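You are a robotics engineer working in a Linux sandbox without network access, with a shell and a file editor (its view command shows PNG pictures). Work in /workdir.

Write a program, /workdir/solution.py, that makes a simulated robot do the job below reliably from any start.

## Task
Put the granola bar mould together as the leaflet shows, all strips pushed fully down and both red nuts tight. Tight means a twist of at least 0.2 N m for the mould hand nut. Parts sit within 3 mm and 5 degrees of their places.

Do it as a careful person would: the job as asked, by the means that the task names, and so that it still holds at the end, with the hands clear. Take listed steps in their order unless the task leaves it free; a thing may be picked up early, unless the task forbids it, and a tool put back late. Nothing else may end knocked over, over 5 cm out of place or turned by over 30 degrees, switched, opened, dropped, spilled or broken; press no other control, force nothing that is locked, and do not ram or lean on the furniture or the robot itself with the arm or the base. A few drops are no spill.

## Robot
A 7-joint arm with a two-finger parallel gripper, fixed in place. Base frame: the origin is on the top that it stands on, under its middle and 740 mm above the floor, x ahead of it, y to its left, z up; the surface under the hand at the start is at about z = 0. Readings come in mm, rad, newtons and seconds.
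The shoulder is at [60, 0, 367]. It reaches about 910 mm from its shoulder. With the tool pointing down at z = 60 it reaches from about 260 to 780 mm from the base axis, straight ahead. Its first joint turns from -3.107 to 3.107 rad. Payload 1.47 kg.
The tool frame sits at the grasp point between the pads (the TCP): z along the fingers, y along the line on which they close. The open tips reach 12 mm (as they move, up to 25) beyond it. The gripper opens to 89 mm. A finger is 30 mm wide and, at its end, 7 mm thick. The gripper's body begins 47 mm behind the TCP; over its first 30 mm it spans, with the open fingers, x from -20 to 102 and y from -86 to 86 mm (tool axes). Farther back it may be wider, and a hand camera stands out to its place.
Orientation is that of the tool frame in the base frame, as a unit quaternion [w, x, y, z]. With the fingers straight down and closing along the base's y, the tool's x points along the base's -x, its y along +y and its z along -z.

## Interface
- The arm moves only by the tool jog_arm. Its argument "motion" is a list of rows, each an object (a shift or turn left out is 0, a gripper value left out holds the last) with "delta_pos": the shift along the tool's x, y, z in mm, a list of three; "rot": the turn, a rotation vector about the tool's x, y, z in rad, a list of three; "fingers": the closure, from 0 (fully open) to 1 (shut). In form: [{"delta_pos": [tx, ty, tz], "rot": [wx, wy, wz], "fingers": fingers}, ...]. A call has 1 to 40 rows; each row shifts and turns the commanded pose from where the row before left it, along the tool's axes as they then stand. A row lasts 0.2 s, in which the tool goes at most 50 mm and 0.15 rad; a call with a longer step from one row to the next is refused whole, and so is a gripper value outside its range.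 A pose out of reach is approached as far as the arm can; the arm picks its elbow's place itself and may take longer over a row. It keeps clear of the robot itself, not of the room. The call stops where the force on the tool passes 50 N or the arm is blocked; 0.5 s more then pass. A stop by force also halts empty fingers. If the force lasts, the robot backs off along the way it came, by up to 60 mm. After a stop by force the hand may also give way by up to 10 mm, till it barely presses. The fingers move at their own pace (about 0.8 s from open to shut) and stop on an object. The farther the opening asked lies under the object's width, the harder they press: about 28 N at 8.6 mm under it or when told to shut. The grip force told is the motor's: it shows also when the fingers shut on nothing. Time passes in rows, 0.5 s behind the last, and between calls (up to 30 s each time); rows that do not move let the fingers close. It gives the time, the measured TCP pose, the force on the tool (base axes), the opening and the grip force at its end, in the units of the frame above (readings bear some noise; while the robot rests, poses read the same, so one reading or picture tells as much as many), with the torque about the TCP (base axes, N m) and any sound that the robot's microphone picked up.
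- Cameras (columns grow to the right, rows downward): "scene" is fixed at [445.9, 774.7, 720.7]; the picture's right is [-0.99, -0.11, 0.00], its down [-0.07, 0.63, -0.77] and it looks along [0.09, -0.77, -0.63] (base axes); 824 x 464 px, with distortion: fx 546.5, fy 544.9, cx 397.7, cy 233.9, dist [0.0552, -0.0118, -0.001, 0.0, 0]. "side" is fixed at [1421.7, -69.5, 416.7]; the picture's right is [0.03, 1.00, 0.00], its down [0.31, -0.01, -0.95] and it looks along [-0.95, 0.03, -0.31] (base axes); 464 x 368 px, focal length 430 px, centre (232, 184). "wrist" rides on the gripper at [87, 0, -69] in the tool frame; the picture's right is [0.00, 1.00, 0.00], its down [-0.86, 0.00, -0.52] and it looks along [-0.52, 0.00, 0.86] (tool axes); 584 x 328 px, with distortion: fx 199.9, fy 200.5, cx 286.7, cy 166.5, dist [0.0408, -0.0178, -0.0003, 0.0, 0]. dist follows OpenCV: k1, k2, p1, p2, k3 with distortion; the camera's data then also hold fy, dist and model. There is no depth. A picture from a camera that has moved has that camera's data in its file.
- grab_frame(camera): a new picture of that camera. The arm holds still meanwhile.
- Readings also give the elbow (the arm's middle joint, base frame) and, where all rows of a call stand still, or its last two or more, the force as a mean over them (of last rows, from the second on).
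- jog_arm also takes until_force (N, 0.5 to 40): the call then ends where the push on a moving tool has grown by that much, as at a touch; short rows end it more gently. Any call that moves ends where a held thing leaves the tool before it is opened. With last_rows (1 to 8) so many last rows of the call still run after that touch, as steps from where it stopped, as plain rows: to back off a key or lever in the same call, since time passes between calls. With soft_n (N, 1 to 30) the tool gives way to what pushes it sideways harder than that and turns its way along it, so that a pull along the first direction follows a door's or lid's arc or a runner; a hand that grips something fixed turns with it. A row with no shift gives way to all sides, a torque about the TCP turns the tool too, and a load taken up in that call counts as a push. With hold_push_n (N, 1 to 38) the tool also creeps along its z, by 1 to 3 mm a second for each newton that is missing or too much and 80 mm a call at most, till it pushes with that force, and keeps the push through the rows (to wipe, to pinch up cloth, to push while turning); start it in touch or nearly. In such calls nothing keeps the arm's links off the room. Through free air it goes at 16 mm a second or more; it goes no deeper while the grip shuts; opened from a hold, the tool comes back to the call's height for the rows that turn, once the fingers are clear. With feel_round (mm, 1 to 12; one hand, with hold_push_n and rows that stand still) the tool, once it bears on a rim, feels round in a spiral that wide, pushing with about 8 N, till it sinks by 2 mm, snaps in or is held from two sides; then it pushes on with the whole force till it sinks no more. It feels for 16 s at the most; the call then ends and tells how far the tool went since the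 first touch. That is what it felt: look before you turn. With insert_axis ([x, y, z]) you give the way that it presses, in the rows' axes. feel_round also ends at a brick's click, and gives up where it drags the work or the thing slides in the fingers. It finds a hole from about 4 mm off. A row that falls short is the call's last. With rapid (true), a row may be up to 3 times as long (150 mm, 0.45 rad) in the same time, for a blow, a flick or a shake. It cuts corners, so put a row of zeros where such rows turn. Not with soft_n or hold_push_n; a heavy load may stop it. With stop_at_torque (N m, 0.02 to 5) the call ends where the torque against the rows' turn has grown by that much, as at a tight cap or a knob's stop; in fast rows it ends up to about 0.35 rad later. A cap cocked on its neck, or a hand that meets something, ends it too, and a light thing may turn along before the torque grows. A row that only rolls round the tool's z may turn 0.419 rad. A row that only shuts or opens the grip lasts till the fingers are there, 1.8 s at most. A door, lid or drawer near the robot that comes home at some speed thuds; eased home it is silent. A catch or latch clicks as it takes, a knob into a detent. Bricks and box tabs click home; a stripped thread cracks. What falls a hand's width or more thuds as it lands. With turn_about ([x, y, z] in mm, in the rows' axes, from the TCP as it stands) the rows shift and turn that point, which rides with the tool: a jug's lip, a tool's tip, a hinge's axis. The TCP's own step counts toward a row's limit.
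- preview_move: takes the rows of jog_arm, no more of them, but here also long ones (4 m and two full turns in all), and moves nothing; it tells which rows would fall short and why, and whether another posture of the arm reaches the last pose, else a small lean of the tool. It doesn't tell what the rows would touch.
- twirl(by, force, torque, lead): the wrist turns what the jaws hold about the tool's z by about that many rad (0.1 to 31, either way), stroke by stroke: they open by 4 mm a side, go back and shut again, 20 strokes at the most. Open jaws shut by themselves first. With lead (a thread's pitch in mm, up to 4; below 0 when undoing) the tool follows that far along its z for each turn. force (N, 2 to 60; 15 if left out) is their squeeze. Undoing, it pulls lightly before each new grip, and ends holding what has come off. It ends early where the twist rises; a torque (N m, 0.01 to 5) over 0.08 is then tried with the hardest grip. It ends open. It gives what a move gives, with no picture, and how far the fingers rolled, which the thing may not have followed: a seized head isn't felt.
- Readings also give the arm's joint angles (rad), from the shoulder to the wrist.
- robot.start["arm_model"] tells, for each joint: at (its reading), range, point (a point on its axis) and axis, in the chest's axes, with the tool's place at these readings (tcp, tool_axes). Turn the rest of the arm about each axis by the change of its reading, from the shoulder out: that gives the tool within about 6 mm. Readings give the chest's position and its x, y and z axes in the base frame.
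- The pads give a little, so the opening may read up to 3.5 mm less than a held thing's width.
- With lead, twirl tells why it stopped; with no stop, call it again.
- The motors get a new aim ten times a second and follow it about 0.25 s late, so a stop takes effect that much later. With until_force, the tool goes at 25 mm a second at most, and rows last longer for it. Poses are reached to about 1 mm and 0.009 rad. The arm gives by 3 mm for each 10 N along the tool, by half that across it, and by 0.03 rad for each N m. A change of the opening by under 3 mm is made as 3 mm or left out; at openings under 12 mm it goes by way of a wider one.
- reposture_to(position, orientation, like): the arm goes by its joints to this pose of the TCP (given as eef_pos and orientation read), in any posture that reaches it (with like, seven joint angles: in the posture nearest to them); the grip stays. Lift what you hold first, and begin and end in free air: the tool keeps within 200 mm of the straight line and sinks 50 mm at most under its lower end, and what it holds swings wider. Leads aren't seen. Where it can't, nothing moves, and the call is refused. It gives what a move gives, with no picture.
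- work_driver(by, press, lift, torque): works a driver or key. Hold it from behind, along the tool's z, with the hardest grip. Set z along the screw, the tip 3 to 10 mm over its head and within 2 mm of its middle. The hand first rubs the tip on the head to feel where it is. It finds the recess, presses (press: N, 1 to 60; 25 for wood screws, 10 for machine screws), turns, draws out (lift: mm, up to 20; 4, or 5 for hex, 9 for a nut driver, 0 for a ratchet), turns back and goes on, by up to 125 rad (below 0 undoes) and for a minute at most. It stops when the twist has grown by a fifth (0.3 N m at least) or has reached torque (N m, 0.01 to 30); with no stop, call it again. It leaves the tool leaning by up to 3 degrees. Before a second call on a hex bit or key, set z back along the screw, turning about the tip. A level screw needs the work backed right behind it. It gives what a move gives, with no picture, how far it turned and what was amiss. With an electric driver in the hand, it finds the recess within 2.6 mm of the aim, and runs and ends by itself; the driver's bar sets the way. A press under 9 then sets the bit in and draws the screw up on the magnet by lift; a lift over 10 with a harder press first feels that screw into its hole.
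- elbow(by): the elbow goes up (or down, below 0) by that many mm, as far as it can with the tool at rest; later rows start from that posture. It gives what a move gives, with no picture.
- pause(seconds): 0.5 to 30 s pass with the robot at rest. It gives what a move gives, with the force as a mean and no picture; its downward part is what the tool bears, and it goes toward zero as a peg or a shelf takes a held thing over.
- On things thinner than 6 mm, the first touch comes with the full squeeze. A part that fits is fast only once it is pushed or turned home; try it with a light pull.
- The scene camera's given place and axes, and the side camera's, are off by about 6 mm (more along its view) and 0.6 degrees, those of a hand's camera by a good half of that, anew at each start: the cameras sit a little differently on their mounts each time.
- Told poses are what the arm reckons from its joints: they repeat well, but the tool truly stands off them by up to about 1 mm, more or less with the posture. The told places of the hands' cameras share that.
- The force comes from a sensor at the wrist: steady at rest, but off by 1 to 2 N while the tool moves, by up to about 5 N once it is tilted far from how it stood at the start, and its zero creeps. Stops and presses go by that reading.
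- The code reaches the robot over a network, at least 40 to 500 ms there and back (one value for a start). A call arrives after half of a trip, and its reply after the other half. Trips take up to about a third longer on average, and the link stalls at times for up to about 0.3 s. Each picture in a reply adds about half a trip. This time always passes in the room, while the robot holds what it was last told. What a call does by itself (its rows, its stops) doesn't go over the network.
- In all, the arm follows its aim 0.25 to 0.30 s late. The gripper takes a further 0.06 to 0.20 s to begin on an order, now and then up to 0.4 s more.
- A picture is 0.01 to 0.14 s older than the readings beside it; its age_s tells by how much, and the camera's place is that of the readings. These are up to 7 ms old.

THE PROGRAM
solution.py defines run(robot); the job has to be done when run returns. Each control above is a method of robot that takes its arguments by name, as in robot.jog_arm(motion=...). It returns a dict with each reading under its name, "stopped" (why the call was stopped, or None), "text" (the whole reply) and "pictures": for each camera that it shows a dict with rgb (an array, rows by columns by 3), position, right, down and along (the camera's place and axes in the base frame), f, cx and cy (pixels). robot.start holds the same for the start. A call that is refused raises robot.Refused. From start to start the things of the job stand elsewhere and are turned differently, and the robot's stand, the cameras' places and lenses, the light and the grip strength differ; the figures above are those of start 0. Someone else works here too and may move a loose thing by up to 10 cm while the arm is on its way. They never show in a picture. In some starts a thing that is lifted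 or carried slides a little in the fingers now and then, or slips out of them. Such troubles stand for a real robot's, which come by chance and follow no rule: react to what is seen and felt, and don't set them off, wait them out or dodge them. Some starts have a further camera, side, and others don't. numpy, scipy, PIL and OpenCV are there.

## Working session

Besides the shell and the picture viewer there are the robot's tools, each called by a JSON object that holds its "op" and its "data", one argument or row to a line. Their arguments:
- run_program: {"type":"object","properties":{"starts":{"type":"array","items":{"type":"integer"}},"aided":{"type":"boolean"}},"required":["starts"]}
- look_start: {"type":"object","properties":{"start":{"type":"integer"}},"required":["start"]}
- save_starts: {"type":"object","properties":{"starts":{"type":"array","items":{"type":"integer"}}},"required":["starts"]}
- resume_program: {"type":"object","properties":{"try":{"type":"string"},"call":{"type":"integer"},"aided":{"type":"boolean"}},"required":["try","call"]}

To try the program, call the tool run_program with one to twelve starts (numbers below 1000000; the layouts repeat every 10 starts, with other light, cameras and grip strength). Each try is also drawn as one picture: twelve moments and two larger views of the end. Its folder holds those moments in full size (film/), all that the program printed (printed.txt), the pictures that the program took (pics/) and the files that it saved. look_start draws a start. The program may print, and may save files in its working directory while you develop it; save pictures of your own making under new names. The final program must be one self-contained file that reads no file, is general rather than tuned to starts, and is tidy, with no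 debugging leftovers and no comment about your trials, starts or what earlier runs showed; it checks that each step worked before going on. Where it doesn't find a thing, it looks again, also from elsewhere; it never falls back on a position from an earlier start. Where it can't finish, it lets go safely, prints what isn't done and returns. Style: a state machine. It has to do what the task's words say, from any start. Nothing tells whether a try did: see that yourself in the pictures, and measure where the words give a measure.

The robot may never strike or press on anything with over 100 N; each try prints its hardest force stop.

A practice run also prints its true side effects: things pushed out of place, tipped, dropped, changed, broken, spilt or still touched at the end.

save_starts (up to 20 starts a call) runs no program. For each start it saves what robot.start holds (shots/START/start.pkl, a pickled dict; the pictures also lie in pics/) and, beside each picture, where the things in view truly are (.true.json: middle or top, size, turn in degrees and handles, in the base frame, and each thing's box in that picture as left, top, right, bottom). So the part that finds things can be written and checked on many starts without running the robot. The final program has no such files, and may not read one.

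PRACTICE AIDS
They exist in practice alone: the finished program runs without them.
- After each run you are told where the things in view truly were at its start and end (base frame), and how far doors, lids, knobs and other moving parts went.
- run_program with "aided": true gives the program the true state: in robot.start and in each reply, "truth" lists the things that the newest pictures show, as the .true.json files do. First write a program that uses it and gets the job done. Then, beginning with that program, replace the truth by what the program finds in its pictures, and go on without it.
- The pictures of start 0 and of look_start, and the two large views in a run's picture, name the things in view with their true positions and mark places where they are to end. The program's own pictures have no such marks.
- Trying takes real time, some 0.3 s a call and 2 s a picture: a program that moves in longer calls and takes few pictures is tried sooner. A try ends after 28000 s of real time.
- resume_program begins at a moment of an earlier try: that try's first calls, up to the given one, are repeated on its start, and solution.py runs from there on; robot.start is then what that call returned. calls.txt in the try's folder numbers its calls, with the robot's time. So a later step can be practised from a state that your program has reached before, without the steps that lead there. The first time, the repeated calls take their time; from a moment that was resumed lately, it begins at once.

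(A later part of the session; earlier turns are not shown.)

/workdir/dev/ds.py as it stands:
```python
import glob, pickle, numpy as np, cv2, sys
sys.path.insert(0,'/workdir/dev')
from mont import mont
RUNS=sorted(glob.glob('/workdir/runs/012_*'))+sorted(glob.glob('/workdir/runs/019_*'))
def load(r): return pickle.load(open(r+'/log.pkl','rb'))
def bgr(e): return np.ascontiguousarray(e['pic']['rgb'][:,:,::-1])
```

```bash
cd /workdir; cat src/e_job.py
```

```text
# ---------------------------------------------------------------- the job

SWEEP = ((0, 500), (35, 400), (-22, 700), (70, 450), (-55, 550), (25, 700))   # azimuth, distance
LOOKOUT = 340
STROKE = 3.2        # rad
FIRM_TWIST = 0.4    # N m; the pads slip on the nut at little more than this
LEAST_TWIST = 0.28  # N m
MAX_SETBACKS = 8    # for one part


class State(Enum):
    SURVEY = auto()
    CALIBRATE = auto()
    SEEK = auto()
    AIM = auto()
    GRASP = auto()
    CARRY = auto()
    SEAT = auto()
    SCREW = auto()
    CHECK = auto()
    RETIGHTEN = auto()
    PUT_BACK = auto()
    FINISH = auto()
    DONE = auto()


@dataclass
class Hold:
    """Where a part and the hand were when the fingers shut."""
    part_pose: np.ndarray
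    place: np.ndarray
    axes: np.ndarray

    def hand_for(self, pose):
        """The hand pose that brings the part to a pose, or to that pose's reverse."""
        heading = azimuth(self.axes[:, 0])
        swing = about_z(outward(heading + pose[3] - self.part_pose[3], pose) - heading)
        return pose[:3] + swing @ (self.place - self.part_pose[:3]), swing @ self.axes


class Assembly:
    def __init__(self, robot):
        self.robot, self.arm = robot, Arm(robot)
        self.eye = None     # the camera's place in the tool's axes
        self.mount = np.zeros(6)
        self.table = 0.0
        self.slab = None
        self.overviews = []
        self.todo, self.placed = list(JOBS), []
        self.last_seen = {}
        self.target = self.hold = None
        self.jaw_offset = 0.0
        self.setbacks = 0
        self.fallen = False
        self.tight = False

    def run(self):
        state = State.SURVEY
        while state is not State.DONE:
            try:
                state = getattr(self, state.name.lower())()
            except Dropped:
                state = self.after_drop(state)
            except (Setback, self.robot.Refused) as why:
                state = self.after_setback(state, why)

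    @property
    def job(self):
        return self.todo[0]

    # ---- troubles

    def after_drop(self, state):
        print(f'{self.job.part.name}: slipped out of the fingers in {state.name}')
        self.fallen = True
        self.last_seen[self.job.part] = self.arm.place.copy()
        self.setbacks += 1
        return State.SEEK if self.setbacks < MAX_SETBACKS else State.FINISH

    def after_setback(self, state, why):
        print(f'{state.name}: {why}')
        self.setbacks += 1
        if state is State.FINISH:
            return State.DONE
        if self.arm.held_width is not None and state is not State.PUT_BACK:
            return State.CARRY if state is State.SEAT and self.setbacks % 2 else State.PUT_BACK
        if self.setbacks >= MAX_SETBACKS:
            return State.FINISH
        if state in (State.SURVEY, State.CALIBRATE):
            return State.SURVEY
        return State.SEEK if self.todo else State.RETIGHTEN

    # ---- looking

    def seat_pose(self, job, du=0.0, dv=0.0):
        return vec(*on(self.slab, job.u + du, job.v + dv, job.part.seated - SLAB_TOP),
                   self.slab[3] + 90 * job.part.crosswise)

    def look(self, screens=()):
        view = View(self.robot.grab_frame(camera='wrist')['pictures']['wrist'], self.mount, screens)
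        self.eye = (view.place - self.arm.place) @ self.arm.axes
        return view

    def look_from(self, place, axes, screens=()):
        self.arm.travel(place, axes)
        return self.look(screens)

    def overview(self, point, twist=0):
        """A picture from high up, with the point near its middle."""
        self.arm.lift_clear(LOOKOUT - 60)
        distance = float(np.clip(math.hypot(*point[:2]) - 50, 340, 680))
        place = about_z(azimuth(point)) @ vec(distance, 0, LOOKOUT)
        return self.look_from(place, hand_axes(azimuth(point) + twist, 20))

    def sweep(self):
        for heading, distance in SWEEP:
            yield self.overview(about_z(heading) @ vec(distance, 0, 0))

    def set_slab(self, pose):
        """Of the two headings that fit the slab, keeps the one whose v points towards the robot."""
        self.slab = vec(*pose[:2], self.table + SLAB_TOP, outward(pose[3] - 90, pose) + 90)

    def screens(self):
        """Boxes round the parts in the mould, a little larger than they are."""
        return [(self.seat_pose(job) + vec(0, 0, 1, 0), job.part.face.length + 5, job.part.face.width + 5,
                 30 if job.part.seated < 55 else 10) for job in self.placed]

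    def watch_slab(self):
        """Measures the slab's pose anew, and finds it again if it has been moved."""
        for _ in range(3):
            place = at_height(on(self.slab, 0, 12), TRAVEL + 10)
            view = self.look_from(place, hand_axes(self.slab[3] - 90), self.screens())
            match = fit([view], SLAB, self.slab, slack=0.3)
            shift = apart(match.pose, self.slab)
            if match.support[0] > 0.45 and match.support[2:4].max() > 0.5 and shift < 4:
                self.set_slab(match.pose if shift > 1 else (match.pose + self.slab) / 2)
                return
            for twist in (None, 0, 50):
                view = view if twist is None else self.overview(self.slab, twist)
                found = [fit([view], SLAB, pose, slack=0.3)
                         for pose, _ in view.search(SLAB, self.slab[2], self.slab, 160, count=3, least=0.3)]
                found = [match for match in found if np.sort(match.support)[1] > 0.4]
                if found:
                    self.set_slab(found[0].pose)
                    break
        raise Setback('the slab is not clearly in view')

    def is_placed(self, part, view, pose):
        """Whether a sighting is in line with a part of that kind that is already in the mould."""
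        for job in self.placed:
            seat = self.seat_pose(job)
            seen = pose[:3] + (view.place - pose[:3]) * (seat[2] - pose[2]) / (view.place[2] - pose[2])
            if job.part is part and apart(seen, seat) < 14:
                return True
        return False

    def loose(self, part, view, centre, radius):
        """Sightings of loose parts of a kind."""
        heights = [part.stored] + ([part.seated, part.seated + 25] if self.fallen else [])
        found = []
        for z in heights:
            found += sightings(view, part.face, self.table + z, centre, radius, slack=8 if self.fallen else 1.5)
        return sorted((m for m in found if not self.is_placed(part, view, m.pose)), key=lambda m: -m.score)

    # ---- states

    def survey(self):
        """Looks over the table for the slab and for a first place of each kind of part."""
        arm = self.arm
        arm.lift_clear(LOOKOUT + 40)
        arm.fingers(FULL_OPENING)
        arm.reposture(vec(SWEEP[0][1], 0, LOOKOUT), hand_axes(0))
        parts, slabs, best = {job.part for job in self.todo}, [], {}
        self.overviews = []
        for view in self.sweep():
            self.overviews.append(view)
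            slabs += sightings(view, BARE_SLAB, self.table + SLAB_TOP, view.place, 400, slack=5, least=0.35)
            for part in parts:
                for match in sightings(view, part.face, self.table + part.stored, view.place, 400, slack=5):
                    if part not in best or match.score > best[part].score:
                        best[part] = match
            if slabs and len(best) == len(parts) and len(self.overviews) >= 3:
                break
        if not slabs:
            raise Setback('the slab is not in view')
        self.set_slab(max(slabs, key=lambda match: match.score).pose)
        self.last_seen = {part: match.pose for part, match in best.items()}
        return State.CALIBRATE

    def calibrate(self):
        """Feels the slab's height, then finds its pose and the camera's true mount together."""
        arm = self.arm
        across, radial = self.slab[3] - 90, azimuth(self.slab)
        arm.travel(at_height(on(self.slab, 0, -26), TRAVEL), hand_axes(across))
        top = self.feel_top(self.slab[2], margin=30)
        if top is None or abs(top - SLAB_TOP) > 15:
            raise Setback('the slab is not where it was seen')
        self.table = top - SLAB_TOP
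        arm.lift_clear()
        arm.fingers(FULL_OPENING)
        along = outward(self.slab[3], self.slab)
        views = [self.look_from(at_height(on(self.slab, u, v), z), hand_axes(heading, pitch))
                 for u, v, z, heading, pitch in (
                     (0, 12, 180, across, 0), (150, -30, 250, across, 10), (60, -30, 230, radial + 85, 0),
                     (-150, -30, 250, across, 10), (-60, -30, 230, radial - 95, 0), (-25, 0, 180, along, 0))]
        found = sightings(views[0], BARE_SLAB, top, self.slab, 130, slack=5, least=0.35)
        if not found:
            raise Setback('the slab is not in view')
        match = fit(views, BARE_SLAB, vec(*found[0].pose[:2], top, found[0].pose[3]), slack=0.1,
                    reaches=(8, 6, 4, 3, 2), calibrate=True)
        views += self.overviews if apart(match.pose, self.slab) < 15 else []
        views[0].mount = match.mount
        match = fit(views, BARE_SLAB, match.pose, slack=0.1, reaches=(2.5, 2, 1.5, 1.5), calibrate=True)
        if match.support[4:10].mean() < 0.5:
            raise Setback('the pictures of the slab do not agree')
        self.mount = match.mount
        self.set_slab(match.pose)
        self.setbacks = 0
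        return State.SEEK

    def seek(self):
        """Finds a loose part: round its last place, then over the whole table."""
        part = self.job.part
        self.arm.lift_clear()
        self.arm.fingers(FULL_OPENING)
        if part is PLATE:       # once held, it hides the slab
            self.watch_slab()
        hint = self.last_seen.get(part)
        nearby = (self.overview(hint, twist) for twist in (0, 60, -60) if hint is not None)
        for view in itertools.chain(nearby, self.sweep()):
            found = self.loose(part, view, view.place, 350)
            if found:
                self.target = found[0]
                self.last_seen[part] = found[0].pose
                return State.AIM
            self.fallen = True
        self.setbacks += 2
        raise Setback(f'no loose {part.name} is in view')

    def grasp_axes(self, part, pose):
        heading = self.slab[3] - 90 - 45 * (self.setbacks % 4) if part.face.disc else pose[3]
        heading = outward(heading, pose)
        return hand_axes(heading, lean_for(pose[:3] + about_z(heading)[:, 0] * part.offset))

    def aim(self):
        """Measures the part from close by, with the camera over its outer end."""
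        part, pose = self.job.part, self.target.pose
        axes = self.grasp_axes(part, pose)
        end = pose[:3] + about_z(azimuth(axes[:, 0]))[:, 0] * (part.face.length / 2 - 5)
        place = end - axes @ self.eye
        place[2] = TRAVEL if apart(pose, self.slab) < 200 else pose[2] + 80 + part.face.length / 10
        view = self.look_from(place, axes)
        found = sightings(view, part.face, pose[2], pose, 24, slack=8 if self.fallen else 1.5)
        found = [match for match in found if match.support[2:].max() > 0.6]
        if not found:
            raise Setback(f'the {part.name} is no longer where it was seen')
        self.target = min(found, key=lambda match: apart(match.pose, pose))
        return State.GRASP

    def grasp(self):
        arm, part, pose = self.arm, self.job.part, self.target.pose.copy()
        if abs(pose[2] - self.table - part.stored) < 2.5:
            pose[2] = self.table + part.stored
        axes = self.grasp_axes(part, pose)
        tips = pose[:3] + about_z(azimuth(axes[:, 0]))[:, 0] * part.offset
        tips[2] += 15 * abs(axes[2, 0]) - part.depth
        place, opening = tips - axes[:, 2] * TIP, part.thickness + 16
        arm.fingers(opening)
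        arm.move(at_height(place, arm.aim[2]), axes, settle=0)
        arm.move(place + UP * (part.depth + part.crown + 14), axes)
        if arm.descend(place[2], force=7, step=3):
            if arm.place[2] > place[2] + part.depth + part.crown - 9:
                raise Setback(f'the fingers met something over the {part.name}')
            arm.rise(2.5)
        for _ in range(3):
            arm.fingers(0)
            if arm.width < part.thickness + 3:
                break
            arm.fingers(opening)    # something else is between the pads as well
            arm.rise(2.5)
        held = fit([self.look()], part.face, pose, slack=1, reaches=(5, 3, 2))
        if abs(arm.width - part.thickness) > 3 or not (part.face.disc or held.support[:2].mean() > 0.25):
            arm.fingers(opening)
            raise Setback(f'the fingers did not shut on the {part.name}')
        # The pads have centred and turned the part; along them it is where it was measured.
        side, heading = arm.axes[:, 1], azimuth(arm.axes[:, 0])
        if part in (RAIL, WALL, DIVIDER):
            self.jaw_offset += (np.clip((held.pose[:3] - arm.place) @ side, -1.5, 1.5) - self.jaw_offset) / 2
        pose[:3] += side * (self.jaw_offset - (pose[:3] - arm.place) @ side)
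        pose[3] = held.pose[3] if part is PLATE and abs(wrap(held.pose[3] - heading, 180)) < 3 else heading
        self.hold = Hold(pose, arm.place.copy(), arm.axes.copy())
        arm.held_width = arm.width
        arm.rise(22)
        if math.hypot(*pose[:2]) < 300:     # it may reach under the edge of the robot's stand
            arm.move(arm.aim + about_z(azimuth(pose))[:, 0] * 70, step=20, settle=0)
        return State.CARRY

    def carry(self):
        if self.job.part is not PLATE:
            self.watch_slab()
        return State.SEAT

    def seat(self):
        """Rests the part beside its seat, which levels it and tells its height, then lowers it in."""
        arm, job, part = self.arm, self.job, self.job.part
        place, axes = self.hold.hand_for(self.seat_pose(job, *job.rest))
        level = place[2] + part.entry
        arm.travel(at_height(place, max(TRAVEL, level + 45)), axes)
        if not (arm.descend(level + 20, force=8, step=4.5) or arm.descend(level - 8, force=8)):
            raise Setback(f'the {part.name} found no rest beside its seat')
        if arm.place[2] > level + part.depth + part.crown:
            raise Setback(f'something is in the way of the {part.name}')
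        level = arm.place[2]
        home = level - part.entry
        for du, dv in ((0, 0), (1.5, 1.5), (-1.5, -1.5), (1.5, -1.5), (-1.5, 1.5)):
            arm.rise(4)
            place, axes = self.hold.hand_for(self.seat_pose(job, du, dv))
            arm.move(at_height(place, arm.aim[2]), axes)
            arm.descend(home - 4, force=5)
            if arm.place[2] > home + 1.5:
                arm.push(10, seconds=4)
            if arm.place[2] < home + (6 if part is NUT else 1.5):
                break
        else:
            arm.rise(level + 5 - arm.place[2], step=4)
            raise Setback(f'the {part.name} does not go into its seat')
        if part is NUT:
            return State.SCREW
        arm.fingers(part.thickness + 14)
        return State.CHECK

    def grip_nut(self, stud):
        """Takes a new grip on the nut with the wrist wound back, and gives the twist's zero."""
        arm, heading = self.arm, azimuth(stud) + 92
        arm.fingers(NUT.thickness + 11)
        arm.roll(-math.radians(wrap(heading - azimuth(arm.aim_axes[:, 0]) - 90) + 90), step=0.4)
        arm.move(at_height(stud, self.table + BAR.seated + 4 + TIP), hand_axes(heading), step=12)
        zero = arm.reply['torque'][2]
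        arm.fingers(0)
        if abs(arm.width - NUT.thickness) > 3:
            arm.fingers(NUT.thickness + 14)
            raise Setback('the nut is not on its stud')
        return zero

    def tighten(self, stud):
        """Turns the nut in small steps, after which the hand does not spring back and undo it."""
        arm, zero, twist = self.arm, self.grip_nut(stud), 0.0
        for _ in range(20):
            arm.roll(0.06, step=0.06)
            twist = max(twist, arm.reply['torque'][2] - zero)
            if twist > FIRM_TWIST:
                break
        arm.fingers(NUT.thickness + 14)
        print(f'nut turned with {twist:.2f} N m')
        return twist > LEAST_TWIST

    def run_down(self, stud):
        for _ in range(20):
            self.grip_nut(stud)
            stopped = self.arm.roll(STROKE, step=0.3, lead=THREAD_PITCH, stop_at_torque=0.25)
            if stopped and self.tighten(stud):
                return
        self.arm.fingers(NUT.thickness + 14)
        raise Setback('the nut does not come tight')

    def screw(self):
        self.run_down(self.seat_pose(self.job))
        return State.CHECK

    def retighten(self):
        """Goes over the first nut again, now that the second has drawn the bar down."""
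        self.watch_slab()
        stud = self.seat_pose(self.placed[-2])
        self.arm.travel(at_height(stud, TRAVEL), hand_axes(azimuth(stud)))
        if not self.tighten(stud):
            self.run_down(stud)
        self.tight = True
        return State.FINISH

    def feel_top(self, expected, margin=10):
        """Presses with shut fingers on what is under the hand and gives its height."""
        arm = self.arm
        arm.move(at_height(arm.aim, expected + TIP + margin), step=25)
        arm.fingers(0)
        return arm.place[2] - TIP if arm.descend(expected + TIP - margin / 2 - 3, force=8) else None

    def check(self):
        """Presses the part down and feels that it lies at its proper height."""
        arm, job, part = self.arm, self.job, self.job.part
        seat = self.seat_pose(job)
        heading = outward(seat[3], seat)
        expected = self.table + (NUT_TIGHT if part is NUT else part.seated + part.crown)
        spot = seat[:3] + about_z(heading)[:, 0] * min(part.offset, 0)
        arm.move(at_height(arm.aim, expected + TIP + 25), step=15, settle=0)
        arm.move(at_height(spot, arm.aim[2]), hand_axes(heading), settle=0)
        top = self.feel_top(expected, margin=14)
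        if top is not None and top > expected + 2:
            arm.push(18, seconds=3)
            top = arm.place[2] - TIP
        arm.rise(10)
        if top is None or abs(top - expected) > 2.2:
            self.fallen, self.last_seen[part] = True, seat
            raise Setback(f'the {part.name} does not lie at its proper height')
        print(f'{part.name} is in place')
        self.placed.append(self.todo.pop(0))
        self.setbacks, self.fallen = 0, False
        return State.SEEK if self.todo else State.RETIGHTEN

    def put_back(self):
        """Sets the held part down where it was taken from."""
        arm, hold = self.arm, self.hold
        try:
            arm.travel(hold.place + UP * 70, hold.axes)
            arm.descend(hold.place[2] - 4, force=5)
        finally:
            arm.fingers(self.job.part.thickness + 14)
        return State.SEEK if self.setbacks < MAX_SETBACKS else State.FINISH

    def finish(self):
        if self.todo:
            print('not done:', ', '.join(job.part.name for job in self.todo))
        elif not self.tight:
            print('not done: the last check that both nuts are tight')
        else:
            print('the mould is put together')
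        self.arm.fingers(max(self.arm.width + 10, 20))
        self.arm.lift_clear(LOOKOUT - 60)
        return State.DONE


def run(robot):
    Assembly(robot).run()
```

```bash
cd /workdir; cat dev/wrap.py dev/lib.py dev/sh.py dev/x1.py; ls runs | tail -20; ls runs/023_start23; grep -n "" runs/023_start23/out.txt | grep -v "jog_arm\|pic " | head -150
```

```text
# ======== development logging (not part of the final program)
import sys, pickle, time, traceback
np.set_printoptions(precision=2, suppress=True, linewidth=200)
class Spy:
    def __init__(s, robot):
        s._r = robot; s.start = robot.start; s.Refused = robot.Refused; s.log = []; s.n = 0; s.state = ''; s.last = robot.start
    def __getattr__(s, name):
        def f(**kw):
            s.n += 1
            rep = getattr(s._r, name)(**kw)
            if name == 'grab_frame':
                s.log.append(dict(tag=s.state, n=s.n, cam=kw['camera'], pic=rep['pictures'][kw['camera']], p=np.array(s.last['eef_pos']), q=s.last['orientation'], w=s.last['gripper_width'], truth=rep.get('truth'), mount=s.job.mount))
                print('   %d pic %d' % (s.n, len(s.log) - 1))
            elif 'eef_pos' in rep:
                s.last = rep
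                print('   %d %s' % (s.n, name if name != 'jog_arm' else len(kw['motion'])), {k: v for k, v in kw.items() if k in ('until_force', 'hold_push_n', 'stop_at_torque')} or '', rep['eef_pos'], 'F', rep['ft_force'], 'Tz', rep['torque'][2], 'w', rep['gripper_width'], 't', rep['time'], (rep['stopped'] or '')[:75], rep.get('heard') or '')
            return rep
        return f
_fit = fit
def fit(views, face, pose, *a, **k):
    m = _fit(views, face, pose, *a, **k)
    if sys._getframe(1).f_code.co_name != 'sightings': print('  fit', sys._getframe(1).f_code.co_name, m.pose, m.support[:6], m.mount * vec(1, 1, 1, 1000, 1000, 1000) if k.get('calibrate') else '')
    return m
def spy_on(cls):
    for st in State:
        if hasattr(cls, st.name.lower()):
            def mk(g, st):
                def h(self):
                    self.robot.state = st.name; print('STATE', st.name, self.todo[0].part.name if self.todo else '', 'call', self.robot.n, (self.target.pose, round(self.target.score, 2), self.target.support[:4]) if st.name in ('AIM', 'GRASP', 'ERECT') else (self.slab, 'table %.1f jaw %.2f' % (self.table, self.jaw_offset)) if st.name == 'SEAT' else '')
                    return g(self)
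                return h
            setattr(cls, st.name.lower(), mk(getattr(cls, st.name.lower()), st))
spy_on(Assembly)
def run(robot):
    out = sys.stdout; sys.stdout = open('out.txt', 'w'); spy = Spy(robot)
    try:
        spy.job = Assembly(spy); dev_main(spy.job)
    except Exception: traceback.print_exc(file=sys.stdout)
    finally:
        pickle.dump(spy.log, open('log.pkl', 'wb')); sys.stdout.close(); sys.stdout = out
        L = [l.rstrip() for l in open('out.txt') if not l.startswith((' ', 'STATE')) and 'is in place' not in l]
        print('\n'.join(L[-12:]))
def dev_main(job): job.run()
import sys,time; sys.path.insert(0,'/workdir/dev')
from ds import *
np.set_printoptions(precision=2, suppress=True, linewidth=200)
for f in ('a_head','b_vision','c_parts','d_arm','e_job'): exec(compile(open('/workdir/src/%s.py'%f).read(),f,'exec'))
def tpose(t,z): return vec(t['centre'][0],t['centre'][1],z,t['yaw'])
def draw(view,ms,sc=2):
    im=cv2.resize(np.ascontiguousarray(view.rgb[:,:,::-1]).astype(np.uint8),None,fx=sc,fy=sc,interpolation=cv2.INTER_CUBIC)
    for face,pose in ms:
        for p in view.project(face.placed(face.points,pose)): cv2.circle(im,tuple(np.round((p+.5)*sc-.5).astype(int).tolist()),1,(255,0,255),-1)
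    return im
from lib import *
import glob
r=glob.glob('/workdir/runs/'+sys.argv[1]+'*')[0]; L=load(r); idx=[int(x) for x in sys.argv[2].split(',')]
sc=float(sys.argv[3]) if len(sys.argv)>3 else 1.3; cols=int(sys.argv[4]) if len(sys.argv)>4 else 2
mont([bgr(L[i]) for i in idx],'/workdir/v/a.png',cols,sc,['%d %s'%(i,L[i]['tag']) for i in idx])
def dev_main(job):
    a = job.arm; r = job.robot
    def yaw():
        T = r.grab_frame(camera='wrist').get('truth') or []
        return [(t['name'][-4:], t['centre'], t['yaw']) for t in T if 'nut' in t['name'] or 'slab' in t['name']]
    h0 = azimuth(a.axes[:, 0])
    def st(tag): print('R', tag, '%.1f' % wrap(h0 - azimuth(a.axes[:, 0])), a.reply['torque'][2], a.width, (a.stopped or '')[:20])
    a.roll(2.4, .5, step=.2); st('pre'); print('R', yaw())
    for i in range(16):
        a.roll(0.06, 0, step=.06); st('on')
        if i % 4 == 3: print('R', yaw())
        if abs(a.reply['torque'][2]) > .6: break
    a.fingers(37); a.roll(-1.0, 0, step=.3); a.fingers(0); st('regrip'); print('R', yaw())
    for i in range(10):
        a.roll(-0.03, 0, step=.03); st('off')
    print('R', yaw())
019_start12
019_start13
019_start14
019_start16
019_start17
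019_start19
019_start7
019_start8
020_start20
021_start21
021_start27
022_start27
023_start22
023_start23
023_start24
023_start26
023_start28
023_start29
023_start30
023_start31
calls.txt
film
film.png
log.pkl
out.txt
pics
printed.txt
solution.py
1:STATE SURVEY long rail call 0 
2:   1 5  [353.0, 250.2, 380.1] F [0.1, -0.2, -0.3] Tz -0.01 w 88.8 t 1.7  
3:   2 1  [353.0, 250.3, 380.2] F [0.1, -0.1, -0.3] Tz -0.01 w 88.8 t 2.6  
4:   3 reposture_to  [499.7, -1.1, 339.4] F [-0.4, -0.7, 0.0] Tz -0.01 w 88.8 t 6.3  
5:   4 5  [450.2, 0.8, 340.6] F [0.2, 0.1, -0.5] Tz 0.02 w 88.8 t 8.1  
7:   6 9  [286.7, 201.9, 340.5] F [0.1, 0.0, 0.0] Tz 0.02 w 88.8 t 15.8  
9:   8 16  [602.7, -244.1, 338.6] F [0.2, 0.2, -0.5] Tz -0.01 w 88.8 t 24.9  
11:STATE CALIBRATE long rail call 9 
12:   10 11  [477.7, -53.4, 180.4] F [0.2, -0.1, -0.3] Tz 0.0 w 88.8 t 32.6  
13:   11 7  [477.7, -53.4, 76.6] F [0.3, -0.1, -0.4] Tz 0.0 w 88.8 t 34.8  
14:   12 1  [477.7, -53.4, 76.7] F [0.3, -0.2, -0.4] Tz 0.0 w 0.0 t 36.5  
15:   13 32 {'until_force': 8} [478.6, -53.7, 46.2] F [0.0, -0.3, 0.1] Tz 0.0 w 0.0 t 42.1 stopped in row 24: the force on the tool changed by as much as was asked; t 
16:   14 5  [478.2, -53.4, 180.6] F [-0.1, -0.2, 0.0] Tz 0.0 w 0.0 t 43.9  
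17:   15 1  [478.2, -53.3, 180.0] F [0.2, -0.3, -0.3] Tz -0.01 w 88.8 t 45.8  
18:   16 3  [451.4, -80.5, 179.7] F [0.4, -0.4, -0.1] Tz 0.0 w 88.8 t 47.2  
20:   18 7  [375.0, 55.6, 249.9] F [0.1, -0.2, -0.2] Tz 0.0 w 88.8 t 49.6  
22:   20 7  [439.4, -8.0, 230.4] F [0.1, -0.3, -0.1] Tz 0.0 w 88.8 t 52.0  
24:   22 8  [587.4, -156.9, 249.1] F [0.1, -0.3, -0.1] Tz 0.01 w 88.8 t 54.7  
26:   24 8  [555.3, -125.2, 240.2] F [-0.1, -0.4, -0.3] Tz -0.01 w 88.8 t 57.4  
27:   25 14  [524.0, -92.6, 230.5] F [0.2, -0.7, 0.0] Tz 0.0 w 88.8 t 60.9  
29:   27 10  [477.8, -90.3, 180.0] F [0.2, -0.6, -0.4] Tz -0.01 w 88.8 t 64.0  
31:  fit calibrate [463.15 -75.08  21.26 134.84] [0.87 0.95 0.94 0.85 0.99 0.99] [ 3.71 -0.75  0.15 -0.58  0.62 -0.66]
32:  fit calibrate [463.22 -75.14  21.33 134.9 ] [0.87 0.96 0.94 0.86 0.99 0.99] [ 3.51 -0.93  0.19 -1.37  1.71 -1.53]
33:STATE SEEK long rail call 28 
34:   29 1  [477.8, -90.3, 180.1] F [0.3, -0.6, -0.2] Tz -0.01 w 88.8 t 65.6  
35:   30 4  [477.9, -90.1, 280.3] F [0.1, -0.3, 0.0] Tz -0.02 w 88.8 t 67.2  
36:   31 9  [590.0, -306.9, 340.1] F [0.4, -0.5, -0.7] Tz 0.02 w 88.8 t 69.7  
38:STATE AIM long rail call 32 (array([ 636.54, -336.03,   38.5 ,  132.66]), 0.65, array([1., 1., 1., 1.]))
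39:   33 7  [641.7, -340.5, 180.1] F [0.2, -0.6, 0.0] Tz -0.01 w 88.8 t 72.7  
40:   34 4  [641.2, -340.0, 136.9] F [0.2, -0.4, -0.5] Tz 0.0 w 88.8 t 74.2  
42:STATE GRASP long rail call 35 (array([ 636.66, -336.32,   39.18,  132.58]), 0.76, array([0.98, 1.  , 0.  , 1.  ]))
43:   36 1  [641.2, -340.2, 137.0] F [0.2, -0.4, -0.3] Tz 0.0 w 21.2 t 76.4  
44:   37 1  [635.7, -335.7, 137.2] F [-0.1, -0.6, -0.3] Tz -0.02 w 21.2 t 77.4  
45:   38 4  [636.5, -335.9, 78.4] F [0.0, -0.5, -0.2] Tz 0.0 w 21.2 t 78.9  
46:   39 13 {'until_force': 7} [636.0, -335.1, 40.8] F [0.1, -0.4, -0.3] Tz -0.02 w 21.2 t 82.3  
47:   40 1  [635.9, -335.6, 40.9] F [0.3, -0.6, -0.2] Tz -0.01 w 4.8 t 83.6  
49:  fit grasp [ 636.31 -337.09   39.14  132.28] [0.62 0.71 0.   0.   0.   1.  ] 
50:   42 2  [636.0, -335.5, 63.1] F [0.0, -0.3, -0.6] Tz 0.0 w 4.8 t 85.1  
51:STATE CARRY long rail call 42 
52:   43 4  [635.6, -335.0, 180.0] F [0.3, -0.5, -0.5] Tz -0.01 w 4.8 t 86.8  
53:   44 14  [454.0, -82.3, 189.6] F [0.4, -0.5, -0.7] Tz 0.0 w 4.8 t 90.3  
55:  fit watch_slab [463.11 -75.75  21.07 134.95] [0.95 0.94 0.89 0.68] 
56:STATE SEAT long rail call 45 (array([463.17, -75.44,  21.2 , 134.92]), 'table -0.8 jaw 0.35')
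57:   46 14  [436.0, -101.0, 180.7] F [0.4, -0.4, -0.6] Tz 0.0 w 4.8 t 94.2  
58:   47 23 {'until_force': 8} [436.0, -101.8, 79.0] F [0.2, -0.4, -0.5] Tz 0.0 w 4.8 t 99.5  
59:   48 19 {'until_force': 8} [436.9, -102.8, 61.4] F [0.4, -0.4, 0.2] Tz 0.0 w 4.8 t 103.4 stopped in row 16: the force on the tool changed by as much as was asked; t 
60:   49 1  [436.2, -102.5, 65.7] F [0.3, -0.6, -0.5] Tz -0.02 w 4.8 t 104.3  
61:   50 3  [425.2, -111.1, 65.0] F [0.2, -0.5, -0.6] Tz -0.01 w 4.8 t 105.7  
62:   51 10 {'until_force': 5} [425.8, -110.7, 55.1] F [0.0, -0.5, 0.3] Tz 0.04 w 5.2 t 108.5 stopped in row 10: the force on the tool changed by as much as was asked; t 
63:   52 1  [425.8, -110.7, 55.0] F [0.1, -0.6, -0.3] Tz 0.0 w 18.9 t 109.6  
64:STATE CHECK long rail call 52 
65:   53 4  [425.4, -110.9, 100.9] F [0.5, -0.4, -0.2] Tz 0.0 w 18.9 t 111.3  
66:   54 1  [426.0, -111.8, 101.4] F [0.5, -0.6, -0.4] Tz 0.0 w 18.9 t 112.3  
67:   55 3  [425.0, -112.4, 90.3] F [0.3, -0.6, -0.2] Tz 0.0 w 18.9 t 113.7  
68:   56 1  [425.0, -112.4, 90.3] F [0.3, -0.4, -0.3] Tz -0.01 w 0.0 t 115.0  
69:   57 17 {'until_force': 8} [426.7, -112.5, 76.2] F [0.4, -0.7, 0.6] Tz -0.01 w 0.0 t 118.4 stopped in row 14: the force on the tool changed by as much as was asked; t 
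70:   58 1  [425.6, -112.5, 85.8] F [0.3, -0.5, -0.3] Tz -0.02 w 0.0 t 119.4  
71:long rail is in place
72:STATE SEEK long rail call 58 
73:   59 4  [425.7, -112.4, 179.3] F [0.2, -0.3, -0.4] Tz 0.0 w 0.0 t 120.9  
74:   60 1  [426.0, -112.8, 179.9] F [0.1, -0.5, -0.4] Tz 0.0 w 88.8 t 122.9  
75:   61 4  [426.5, -111.9, 279.7] F [0.5, -0.4, -0.3] Tz 0.01 w 88.8 t 124.4  
76:   62 9  [592.6, -312.5, 339.5] F [0.4, -0.2, -0.7] Tz 0.0 w 88.8 t 127.0  
78:STATE AIM long rail call 63 (array([ 658.56, -314.93,   39.16,  132.64]), 0.62, array([1., 1., 1., 1.]))
79:   64 7  [665.0, -321.1, 179.5] F [0.3, -0.4, -0.5] Tz 0.0 w 88.8 t 130.0  
80:   65 4  [664.8, -321.4, 139.0] F [0.3, -0.6, -0.4] Tz 0.0 w 88.8 t 131.5  
82:STATE GRASP long rail call 66 (array([ 659.13, -315.4 ,   38.71,  132.53]), 0.71, array([1., 1., 0., 1.]))
83:   67 1  [664.8, -321.4, 139.1] F [0.2, -0.6, -0.2] Tz -0.01 w 20.8 t 133.6  
84:   68 1  [658.5, -314.6, 138.9] F [0.4, -0.3, -0.3] Tz -0.01 w 20.8 t 134.6  
85:   69 4  [658.1, -313.8, 78.8] F [0.3, -0.6, -0.2] Tz -0.01 w 20.8 t 136.2  
86:   70 13 {'until_force': 7} [657.9, -313.9, 42.2] F [0.3, -0.5, -0.3] Tz 0.01 w 20.8 t 139.5  
87:   71 1  [658.0, -313.6, 41.9] F [0.2, -0.5, -0.3] Tz 0.01 w 5.2 t 140.9  
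89:  fit grasp [ 659.03 -315.78   38.75  132.41] [0.6  0.67 0.   0.   0.   1.  ] 
90:   73 2  [658.0, -314.1, 63.4] F [0.3, -0.4, -0.6] Tz -0.01 w 4.8 t 142.3  
91:STATE CARRY long rail call 73 
92:   74 4  [658.1, -314.2, 181.3] F [0.5, -0.5, -0.4] Tz 0.0 w 4.8 t 144.1  
93:   75 14  [454.6, -83.8, 189.5] F [0.4, -0.8, -0.6] Tz 0.0 w 4.8 t 147.6  
95:  fit watch_slab [463.13 -75.65  21.04 134.91] [0.98 0.1  0.89 0.76] 
96:STATE SEAT long rail call 76 (array([463.15, -75.55,  21.2 , 134.92]), 'table -0.8 jaw 0.54')
97:   77 14  [452.1, -83.3, 180.3] F [0.2, -0.4, -0.5] Tz 0.01 w 4.8 t 151.4  
98:   78 23 {'until_force': 8} [451.6, -82.6, 78.5] F [0.4, -0.8, -0.7] Tz 0.02 w 4.8 t 156.8  
99:   79 19 {'until_force': 8} [452.7, -82.4, 62.0] F [0.4, -0.4, -0.2] Tz 0.0 w 4.8 t 160.4 stopped in row 15: the force on the tool changed by as much as was asked; t 
100:   80 1  [452.0, -82.7, 66.4] F [0.3, -0.4, -0.5] Tz 0.0 w 4.8 t 161.3  
101:   81 3  [461.2, -73.6, 65.9] F [0.1, -0.9, -0.8] Tz 0.01 w 4.8 t 162.7  
102:   82 10 {'until_force': 5} [461.4, -73.0, 55.9] F [0.3, -0.8, 0.5] Tz -0.02 w 4.8 t 165.4 stopped in row 10: the force on the tool changed by as much as was asked; t 
103:   83 1  [461.4, -73.0, 55.9] F [0.4, -0.6, -0.1] Tz 0.01 w 18.9 t 166.8  
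104:STATE CHECK long rail call 83 
105:   84 4  [460.9, -74.2, 101.7] F [0.5, -0.9, 0.0] Tz 0.0 w 18.9 t 168.3  
106:   85 1  [462.9, -76.0, 101.2] F [0.2, -0.4, -0.2] Tz 0.0 w 18.9 t 169.3  
107:   86 3  [463.3, -76.2, 90.0] F [0.4, -0.6, 0.1] Tz 0.0 w 18.9 t 170.6  
108:   87 1  [463.2, -76.2, 90.0] F [0.3, -0.5, 0.0] Tz 0.0 w 0.0 t 172.0  
109:   88 16 {'until_force': 8} [462.9, -75.5, 76.2] F [0.2, -0.7, 1.0] Tz 0.01 w 0.0 t 175.3 stopped in row 13: the force on the tool changed by as much as was asked; t 
110:   89 1  [463.0, -75.4, 85.7] F [0.2, -0.6, -0.2] Tz 0.01 w 0.0 t 176.3  
111:long rail is in place
112:STATE SEEK long rail call 89 
113:   90 4  [462.3, -76.7, 180.0] F [0.2, -0.4, -0.1] Tz -0.01 w 0.0 t 177.8  
114:   91 1  [462.6, -76.8, 179.8] F [0.3, -0.4, -0.2] Tz 0.0 w 88.8 t 179.6  
115:   92 4  [462.7, -76.9, 279.5] F [0.1, -0.6, 0.1] Tz -0.01 w 88.8 t 181.2  
116:   93 9  [614.8, -295.6, 338.1] F [0.2, -0.3, -0.4] Tz 0.03 w 88.8 t 183.7  
117:   94 3  [613.1, -293.3, 339.6] F [0.4, -0.5, -0.5] Tz 0.03 w 88.8 t 185.1  
119:STATE AIM long rail call 95 (array([ 613.53, -357.16,   39.26,  132.65]), 0.68, array([0.79, 0.96, 1.  , 1.  ]))
120:   96 7  [617.5, -360.3, 179.0] F [0.4, -0.3, -0.2] Tz 0.0 w 88.8 t 188.0  
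121:   97 4  [617.4, -360.4, 138.2] F [0.4, -0.4, 0.1] Tz 0.01 w 88.8 t 189.6  
123:STATE GRASP long rail call 98 (array([ 613.37, -357.42,   38.43,  132.59]), 0.72, array([1., 1., 1., 1.]))
124:   99 1  [617.0, -360.4, 139.1] F [0.2, -0.4, 0.0] Tz -0.01 w 20.8 t 191.9  
125:   100 1  [613.5, -357.6, 138.9] F [0.3, -0.4, -0.1] Tz 0.0 w 20.4 t 192.9  
126:   101 4  [613.9, -357.7, 78.1] F [0.3, -0.3, 0.1] Tz 0.0 w 20.8 t 194.5  
127:   102 13 {'until_force': 7} [613.3, -357.4, 40.9] F [0.4, -0.4, 0.0] Tz 0.0 w 20.4 t 197.8  
128:   103 1  [613.4, -357.2, 40.9] F [0.3, -0.5, 0.1] Tz 0.0 w 4.8 t 199.4  
130:  fit grasp [ 613.41 -357.98   38.65  132.55] [0.69 0.67 0.   0.   0.   1.  ] 
131:   105 2  [613.8, -357.8, 62.8] F [0.3, -0.3, -0.5] Tz -0.01 w 4.8 t 200.8  
132:STATE CARRY long rail call 105 
133:   106 4  [613.6, -357.6, 180.4] F [0.1, -0.4, -0.3] Tz -0.01 w 4.8 t 202.6  
134:   107 14  [454.7, -83.7, 188.6] F [0.3, -0.7, -0.4] Tz 0.0 w 4.8 t 206.1  
136:  fit watch_slab [463.27 -75.56  21.12 134.89] [0.98 0.1  0.89 0.74] 
137:STATE SEAT long rail call 108 (array([463.21, -75.55,  21.2 , 134.9 ]), 'table -0.8 jaw 0.53')
138:   109 14  [491.2, -48.6, 180.6] F [0.1, -0.6, -0.4] Tz 0.0 w 4.8 t 210.0  
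139:   110 23 {'until_force': 8} [491.4, -48.7, 79.3] F [0.4, -0.6, -0.3] Tz 0.0 w 4.8 t 215.3  
140:   111 19 {'until_force': 8} [491.1, -48.4, 58.8] F [0.0, -0.7, 0.2] Tz -0.01 w 4.8 t 219.5 stopped in row 18: the force on the tool changed by as much as was asked; t 
141:   112 1  [490.6, -48.3, 62.9] F [0.2, -0.6, -0.5] Tz 0.0 w 4.8 t 220.5  
142:   113 3  [500.1, -38.1, 62.9] F [0.4, -0.7, -0.3] Tz 0.0 w 4.8 t 221.8  
143:   114 10 {'until_force': 5} [500.6, -38.3, 53.0] F [-0.2, -0.5, 0.7] Tz -0.03 w 4.8 t 224.6 stopped in row 10: the force on the tool changed by as much as was asked; t 
144:   115 1  [500.6, -38.3, 53.0] F [0.3, -0.6, 0.3] Tz -0.01 w 18.9 t 226.0  
145:STATE CHECK long rail call 115 
146:   116 4  [499.2, -38.4, 100.6] F [0.3, -0.4, 0.0] Tz -0.02 w 18.9 t 227.5  
147:   117 1  [499.8, -39.2, 100.8] F [0.3, -0.7, 0.1] Tz -0.02 w 18.9 t 228.5  
148:   118 3  [499.4, -39.4, 89.7] F [0.2, -0.6, 0.3] Tz 0.0 w 18.9 t 229.8  
149:   119 1  [499.3, -39.4, 89.6] F [0.3, -0.5, 0.3] Tz 0.0 w 0.0 t 231.1  
150:   120 16 {'until_force': 8} [499.8, -38.1, 75.9] F [0.2, -0.7, 0.2] Tz 0.0 w 0.0 t 234.5 stopped in row 13: the force on the tool changed by as much as was asked; t 
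151:   121 1  [499.5, -39.4, 85.8] F [0.2, -0.5, 0.0] Tz -0.01 w 0.0 t 235.5  
152:long rail is in place
153:STATE SEEK end wall call 121 
154:   122 4  [499.3, -38.5, 180.1] F [0.3, -0.7, -0.1] Tz -0.01 w 0.0 t 237.0  
155:   123 1  [499.7, -38.5, 179.9] F [0.2, -0.7, 0.4] Tz -0.01 w 88.8 t 239.0  
156:   124 4  [499.8, -38.6, 280.1] F [0.3, -0.7, 0.1] Tz -0.01 w 88.8 t 240.5  
157:   125 8  [663.2, -153.8, 339.3] F [0.3, -0.4, -0.2] Tz 0.03 w 88.8 t 242.9  
159:STATE AIM end wall call 126 (array([ 750.42, -230.94,   33.07,  132.64]), 0.67, array([1., 1., 1., 1.]))
160:   127 7  [741.1, -220.2, 179.9] F [0.4, -0.6, 0.0] Tz 0.02 w 88.8 t 245.7  
161:   128 4  [742.1, -221.1, 126.3] F [0.3, -0.9, 0.0] Tz 0.01 w 88.8 t 247.2  
163:STATE GRASP end wall call 129 (array([ 749.95, -231.05,   32.28,  132.66]), 0.7, array([1., 1., 1., 1.]))
164:   130 1  [742.0, -221.2, 126.4] F [0.2, -0.7, -0.1] Tz 0.02 w 23.7 t 249.1  
165:   131 1  [730.3, -210.0, 126.3] F [0.2, -0.6, -0.1] Tz 0.01 w 23.7 t 250.1  
166:   132 4  [730.2, -209.7, 74.2] F [0.2, -0.5, 0.1] Tz 0.01 w 23.7 t 251.6  
167:   133 11 {'until_force': 7} [730.3, -209.4, 41.7] F [0.2, -0.7, 0.2] Tz 0.02 w 23.7 t 254.6  
168:   134 1  [730.2, -209.4, 41.5] F [0.3, -0.8, 0.1] Tz 0.02 w 8.1 t 255.9  
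170:  fit grasp [ 749.51 -231.7    33.24  132.59] [0.7  0.85 1.   0.  ] 
171:   136 2  [730.1, -209.6, 64.1] F [0.3, -0.6, -0.3] Tz 0.02 w 0.0 t 257.6 stopped in row 2: the held thing left the tool; the commanded pose is now t 
172:end wall: slipped out of the fingers in GRASP
173:STATE SEEK end wall call 136 
174:   137 4  [729.8, -209.6, 179.8] F [0.5, -0.9, -0.1] Tz 0.02 w 0.0 t 259.3  
```

```bash
cd /workdir; grep -n "" runs/023_start23/out.txt | awk -F: '$1>172' | grep -v "^[0-9]*:   [0-9]* [0-9]" | cut -c1-190; cat runs/023_start23/printed.txt | tail -40
```

```text
173:STATE SEEK end wall call 136 
178:   141 pic 24
179:STATE AIM end wall call 141 (array([ 749.63, -231.13,   29.23,  132.47]), 0.67, array([1., 1., 1., 1.]))
182:   144 pic 25
183:STATE GRASP end wall call 144 (array([ 749.43, -230.87,   32.25,  132.54]), 0.65, array([1., 1., 1., 1.]))
189:   150 pic 26
190:  fit grasp [ 748.78 -231.54   33.47  132.31] [0.67 0.79 1.   0.  ] 
192:STATE CARRY end wall call 151 
195:   154 pic 27
196:  fit watch_slab [463.33 -75.32  21.06 134.94] [0.94 0.1  0.89 0.74] 
197:STATE SEAT end wall call 154 (array([463.27, -75.44,  21.2 , 134.92]), 'table -0.8 jaw 0.84')
205:STATE CHECK end wall call 161 
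212:end wall is in place
213:STATE SEEK end wall call 167 
218:   172 pic 28
219:STATE AIM end wall call 172 (array([ 795.83, -189.  ,   32.96,  132.68]), 0.68, array([1., 1., 1., 1.]))
222:   175 pic 29
223:STATE GRASP end wall call 175 (array([ 795.77, -189.24,   32.54,  132.67]), 0.7, array([1., 1., 1., 1.]))
229:   181 pic 30
230:  fit grasp [ 795.53 -189.52   32.88  132.76] [0.73 0.82 1.   0.67] 
232:STATE CARRY end wall call 182 
235:   185 pic 31
236:  fit watch_slab [463.37 -75.33  21.07 134.91] [0.92 0.1  0.89 0.76] 
237:STATE SEAT end wall call 185 (array([463.32, -75.39,  21.2 , 134.92]), 'table -0.8 jaw 0.76')
245:STATE CHECK end wall call 192 
252:end wall is in place
253:STATE SEEK divider call 198 
258:   203 pic 32
259:STATE AIM divider call 203 (array([ 680.85, -293.46,   33.21,  132.68]), 0.72, array([1., 1., 1., 0.]))
262:   206 pic 33
263:STATE GRASP divider call 206 (array([ 681.43, -294.34,   32.7 ,  132.73]), 0.8, array([1., 1., 1., 1.]))
269:   212 pic 34
270:  fit grasp [ 680.99 -294.82   32.68  132.38] [0.79 0.64 1.   1.  ] 
272:STATE CARRY divider call 213 
274:divider: slipped out of the fingers in CARRY
275:STATE SEEK divider call 214 
279:   218 pic 35
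280:STATE AIM divider call 218 (array([ 704.87, -273.37,   27.67,  132.69]), 0.72, array([1., 1., 1., 1.]))
283:   221 pic 36
284:STATE GRASP divider call 221 (array([ 704.08, -273.62,   32.58,  132.6 ]), 0.73, array([1., 1., 1., 1.]))
290:   227 pic 37
291:  fit grasp [ 704.19 -273.58   33.15  132.58] [0.79 0.76 1.   1.  ] 
293:STATE CARRY divider call 228 
296:   231 pic 38
297:  fit watch_slab [463.43 -75.32  21.07 134.93] [0.95 0.08 0.87 0.71] 
298:STATE SEAT divider call 231 (array([463.37, -75.35,  21.2 , 134.92]), 'table -0.8 jaw 0.47')
307:STATE CHECK divider call 239 
314:divider is in place
315:STATE SEEK divider call 245 
320:   250 pic 39
321:STATE AIM divider call 250 (array([ 772.28, -210.3 ,   33.11,  132.57]), 0.73, array([1., 1., 1., 1.]))
324:   253 pic 40
325:STATE GRASP divider call 253 (array([ 772.56, -210.82,   32.41,  132.65]), 0.77, array([1., 1., 1., 1.]))
331:   259 pic 41
332:  fit grasp [ 772.12 -211.03   32.5   132.64] [0.76 0.67 1.   1.  ] 
334:STATE CARRY divider call 260 
337:   263 pic 42
338:  fit watch_slab [463.33 -75.34  21.09 134.93] [0.94 0.08 0.92 0.74] 
339:STATE SEAT divider call 263 (array([463.35, -75.35,  21.2 , 134.93]), 'table -0.8 jaw 0.60')
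347:STATE CHECK divider call 270 
354:divider is in place
355:STATE SEEK divider call 276 
360:   281 pic 43
361:STATE AIM divider call 281 (array([ 726.81, -252.02,   33.21,  132.61]), 0.7, array([1., 1., 1., 0.]))
364:   284 pic 44
365:STATE GRASP divider call 284 (array([ 726.57, -252.85,   32.71,  132.67]), 0.79, array([1., 1., 1., 1.]))
371:   290 pic 45
372:  fit grasp [ 725.69 -253.88   32.92  132.73] [0.82 0.67 1.   1.  ] 
374:STATE CARRY divider call 291 
377:   294 pic 46
378:  fit watch_slab [463.3  -75.54  21.09 134.87] [0.94 0.1  0.92 0.76] 
379:STATE SEAT divider call 294 (array([463.33, -75.44,  21.2 , 134.9 ]), 'table -0.8 jaw 0.63')
387:STATE CHECK divider call 301 
394:divider is in place
395:STATE SEEK divider call 307 
400:   312 pic 47
402:   314 pic 48
404:   316 elbow  [642.0, -222.9, 339.8] F [0.0, -0.5, -0.1] Tz 0.0 w 88.8 t 589.8  
405:   317 pic 49
407:   319 pic 50
409:   321 pic 51
411:   323 pic 52
414:   326 pic 53
416:   328 reposture_to  [287.3, -409.2, 339.4] F [0.2, -0.3, 0.3] Tz 0.01 w 88.8 t 619.7  
418:   330 pic 54
419:STATE AIM divider call 330 (array([ 635.56, -304.37,   37.28,  131.79]), 0.58, array([0.27, 0.97, 1.  , 0.  ]))
422:   333 pic 55
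423:AIM: the divider is no longer where it was seen
424:STATE SEEK divider call 333 
429:   338 pic 56
431:   340 pic 57
433:   342 pic 58
434:STATE AIM divider call 342 (array([460.34, -38.09,  34.75,  44.47]), 0.42, array([0.88, 0.91, 1.  , 0.  ]))
436:   344 pic 59
437:STATE GRASP divider call 344 (array([434.63, -32.33,  39.13,  44.43]), 0.48, array([0.91, 0.91, 0.  , 1.  ]))
442:GRASP: the fingers met something over the divider
443:STATE SEEK divider call 348 
448:   353 pic 60
450:   355 pic 61
452:   357 elbow  [410.3, -33.8, 340.3] F [0.0, -0.3, -0.1] Tz 0.02 w 88.8 t 672.1  
453:   358 pic 62
455:   360 pic 63
457:   362 pic 64
459:   364 pic 65
461:   366 elbow  [136.9, 376.0, 341.6] F [-0.4, 0.0, 0.8] Tz -0.01 w 88.8 t 692.1  
462:   367 pic 66
464:   369 reposture_to  [191.0, 201.9, 360.3] F [-0.3, 0.2, 0.8] Tz -0.01 w 88.8 t 698.8 the arm was blocked; the commanded pose is now the measured one 
466:SEEK: the arm fell short of its aim (stopped in row 2: the arm was blocked (upper arm on something outside); the commanded pose is now the measured one)
467:STATE SEEK divider call 370 
470:   373 elbow  [410.4, -33.8, 340.2] F [-0.3, -0.1, 0.1] Tz 0.03 w 88.8 t 706.1  
471:   374 pic 67
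473:   376 elbow  [410.7, -33.8, 340.7] F [-0.4, 0.1, 0.6] Tz 0.0 w 88.8 t 711.1  
474:   377 pic 68
476:   379 elbow  [411.0, -34.7, 340.1] F [0.1, -0.5, -0.1] Tz 0.02 w 88.8 t 717.8  
477:   380 pic 69
479:   382 pic 70
481:   384 pic 71
483:   386 pic 72
486:   389 pic 73
488:   391 reposture_to  [287.9, -408.5, 341.1] F [0.2, -0.3, -0.3] Tz 0.01 w 88.8 t 746.1  
490:   393 pic 74
491:STATE AIM divider call 393 (array([ 635.07, -304.26,   37.76,  131.96]), 0.58, array([0.48, 0.97, 1.  , 0.  ]))
494:   396 pic 75
495:AIM: the divider is no longer where it was seen
496:STATE SEEK divider call 396 
501:   401 pic 76
503:   403 pic 77
505:   405 pic 78
506:STATE AIM divider call 405 (array([478.34, -66.39,  77.66,  44.59]), 0.43, array([0.79, 0.82, 1.  , 0.  ]))
508:   407 pic 79
509:STATE GRASP divider call 407 (array([475.45, -85.22,  74.33,  44.5 ]), 0.52, array([0.91, 0.88, 0.  , 1.  ]))
515:   413 pic 80
516:  fit grasp [475.68 -87.82  73.03  44.81] [0.48 0.39 0.   1.  ] 
518:GRASP: the fingers did not shut on the divider
519:STATE SEEK divider call 414 
524:   419 elbow  [429.2, -60.2, 340.2] F [-0.1, 0.0, 0.1] Tz 0.03 w 88.8 t 793.2  
525:   420 pic 81
526:STATE AIM divider call 420 (array([327.98, 201.24,  35.38, 133.78]), 0.49, array([1.  , 0.76, 0.  , 1.  ]))
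528:   422 reposture_to  [310.0, 220.9, 328.9] F [0.2, -0.4, 0.5] Tz -0.01 w 88.8 t 798.5  
531:   425 pic 82
532:AIM: the divider is no longer where it was seen
533:STATE SEEK divider call 425 
538:   430 pic 83
540:   432 elbow  [289.4, 177.4, 340.5] F [0.0, -0.2, 0.7] Tz 0.01 w 88.8 t 814.3  
541:   433 pic 84
543:   435 elbow  [290.0, 177.5, 340.8] F [0.0, -0.2, -0.1] Tz 0.03 w 88.8 t 821.2  
544:   436 pic 85
546:   438 elbow  [449.2, 0.0, 339.1] F [-0.3, 0.0, 0.1] Tz 0.04 w 88.8 t 826.0  
547:   439 pic 86
549:   441 pic 87
551:   443 pic 88
553:   445 elbow  [137.4, 376.0, 337.0] F [0.0, -0.1, 0.5] Tz 0.03 w 88.8 t 841.8  
555:   447 pic 89
557:   449 reposture_to  [286.4, -410.2, 337.8] F [0.0, -0.1, -0.4] Tz 0.02 w 88.8 t 850.5  
559:   451 pic 90
560:STATE AIM divider call 451 (array([ 635.88, -304.34,   37.13,  131.71]), 0.59, array([0.33, 0.94, 1.  , 0.  ]))
563:   454 pic 91
564:AIM: the divider is no longer where it was seen
565:STATE SEEK divider call 454 
570:   459 pic 92
572:   461 pic 93
574:   463 pic 94
575:STATE AIM divider call 463 (array([461.21, -37.17,  34.7 ,  44.6 ]), 0.43, array([0.88, 0.88, 1.  , 0.  ]))
577:   465 pic 95
578:STATE GRASP divider call 465 (array([452.35, -64.22,  36.71,  44.49]), 0.57, array([1., 1., 1., 1.]))
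585:   472 pic 96
586:  fit grasp [452.81 -63.36  38.01  44.36] [0.7 0.7 0.  1. ] 
588:STATE CARRY divider call 473 
591:   476 pic 97
592:  fit watch_slab [463.37 -75.29  21.11 134.91] [0.94 0.08 0.89 0.82] 
593:STATE SEAT divider call 476 (array([463.35, -75.37,  21.2 , 134.9 ]), 'table -0.8 jaw 0.45')
597:SEAT: the divider found no rest beside its seat
598:STATE PUT_BACK divider call 479 
605:STATE FINISH divider call 485 
606:not done: divider, pressing plate, clamp bar, nut, nut
end wall: slipped out of the fingers in GRASP
divider: slipped out of the fingers in CARRY
AIM: the divider is no longer where it was seen
GRASP: the fingers met something over the divider
SEEK: the arm fell short of its aim (stopped in row 2: the arm was blocked (upper arm on something outside); the commanded pose is now the measured one)
AIM: the divider is no longer where it was seen
GRASP: the fingers did not shut on the divider
AIM: the divider is no longer where it was seen
AIM: the divider is no longer where it was seen
SEAT: the divider found no rest beside its seat
not done: divider, pressing plate, clamp bar, nut, nut
```

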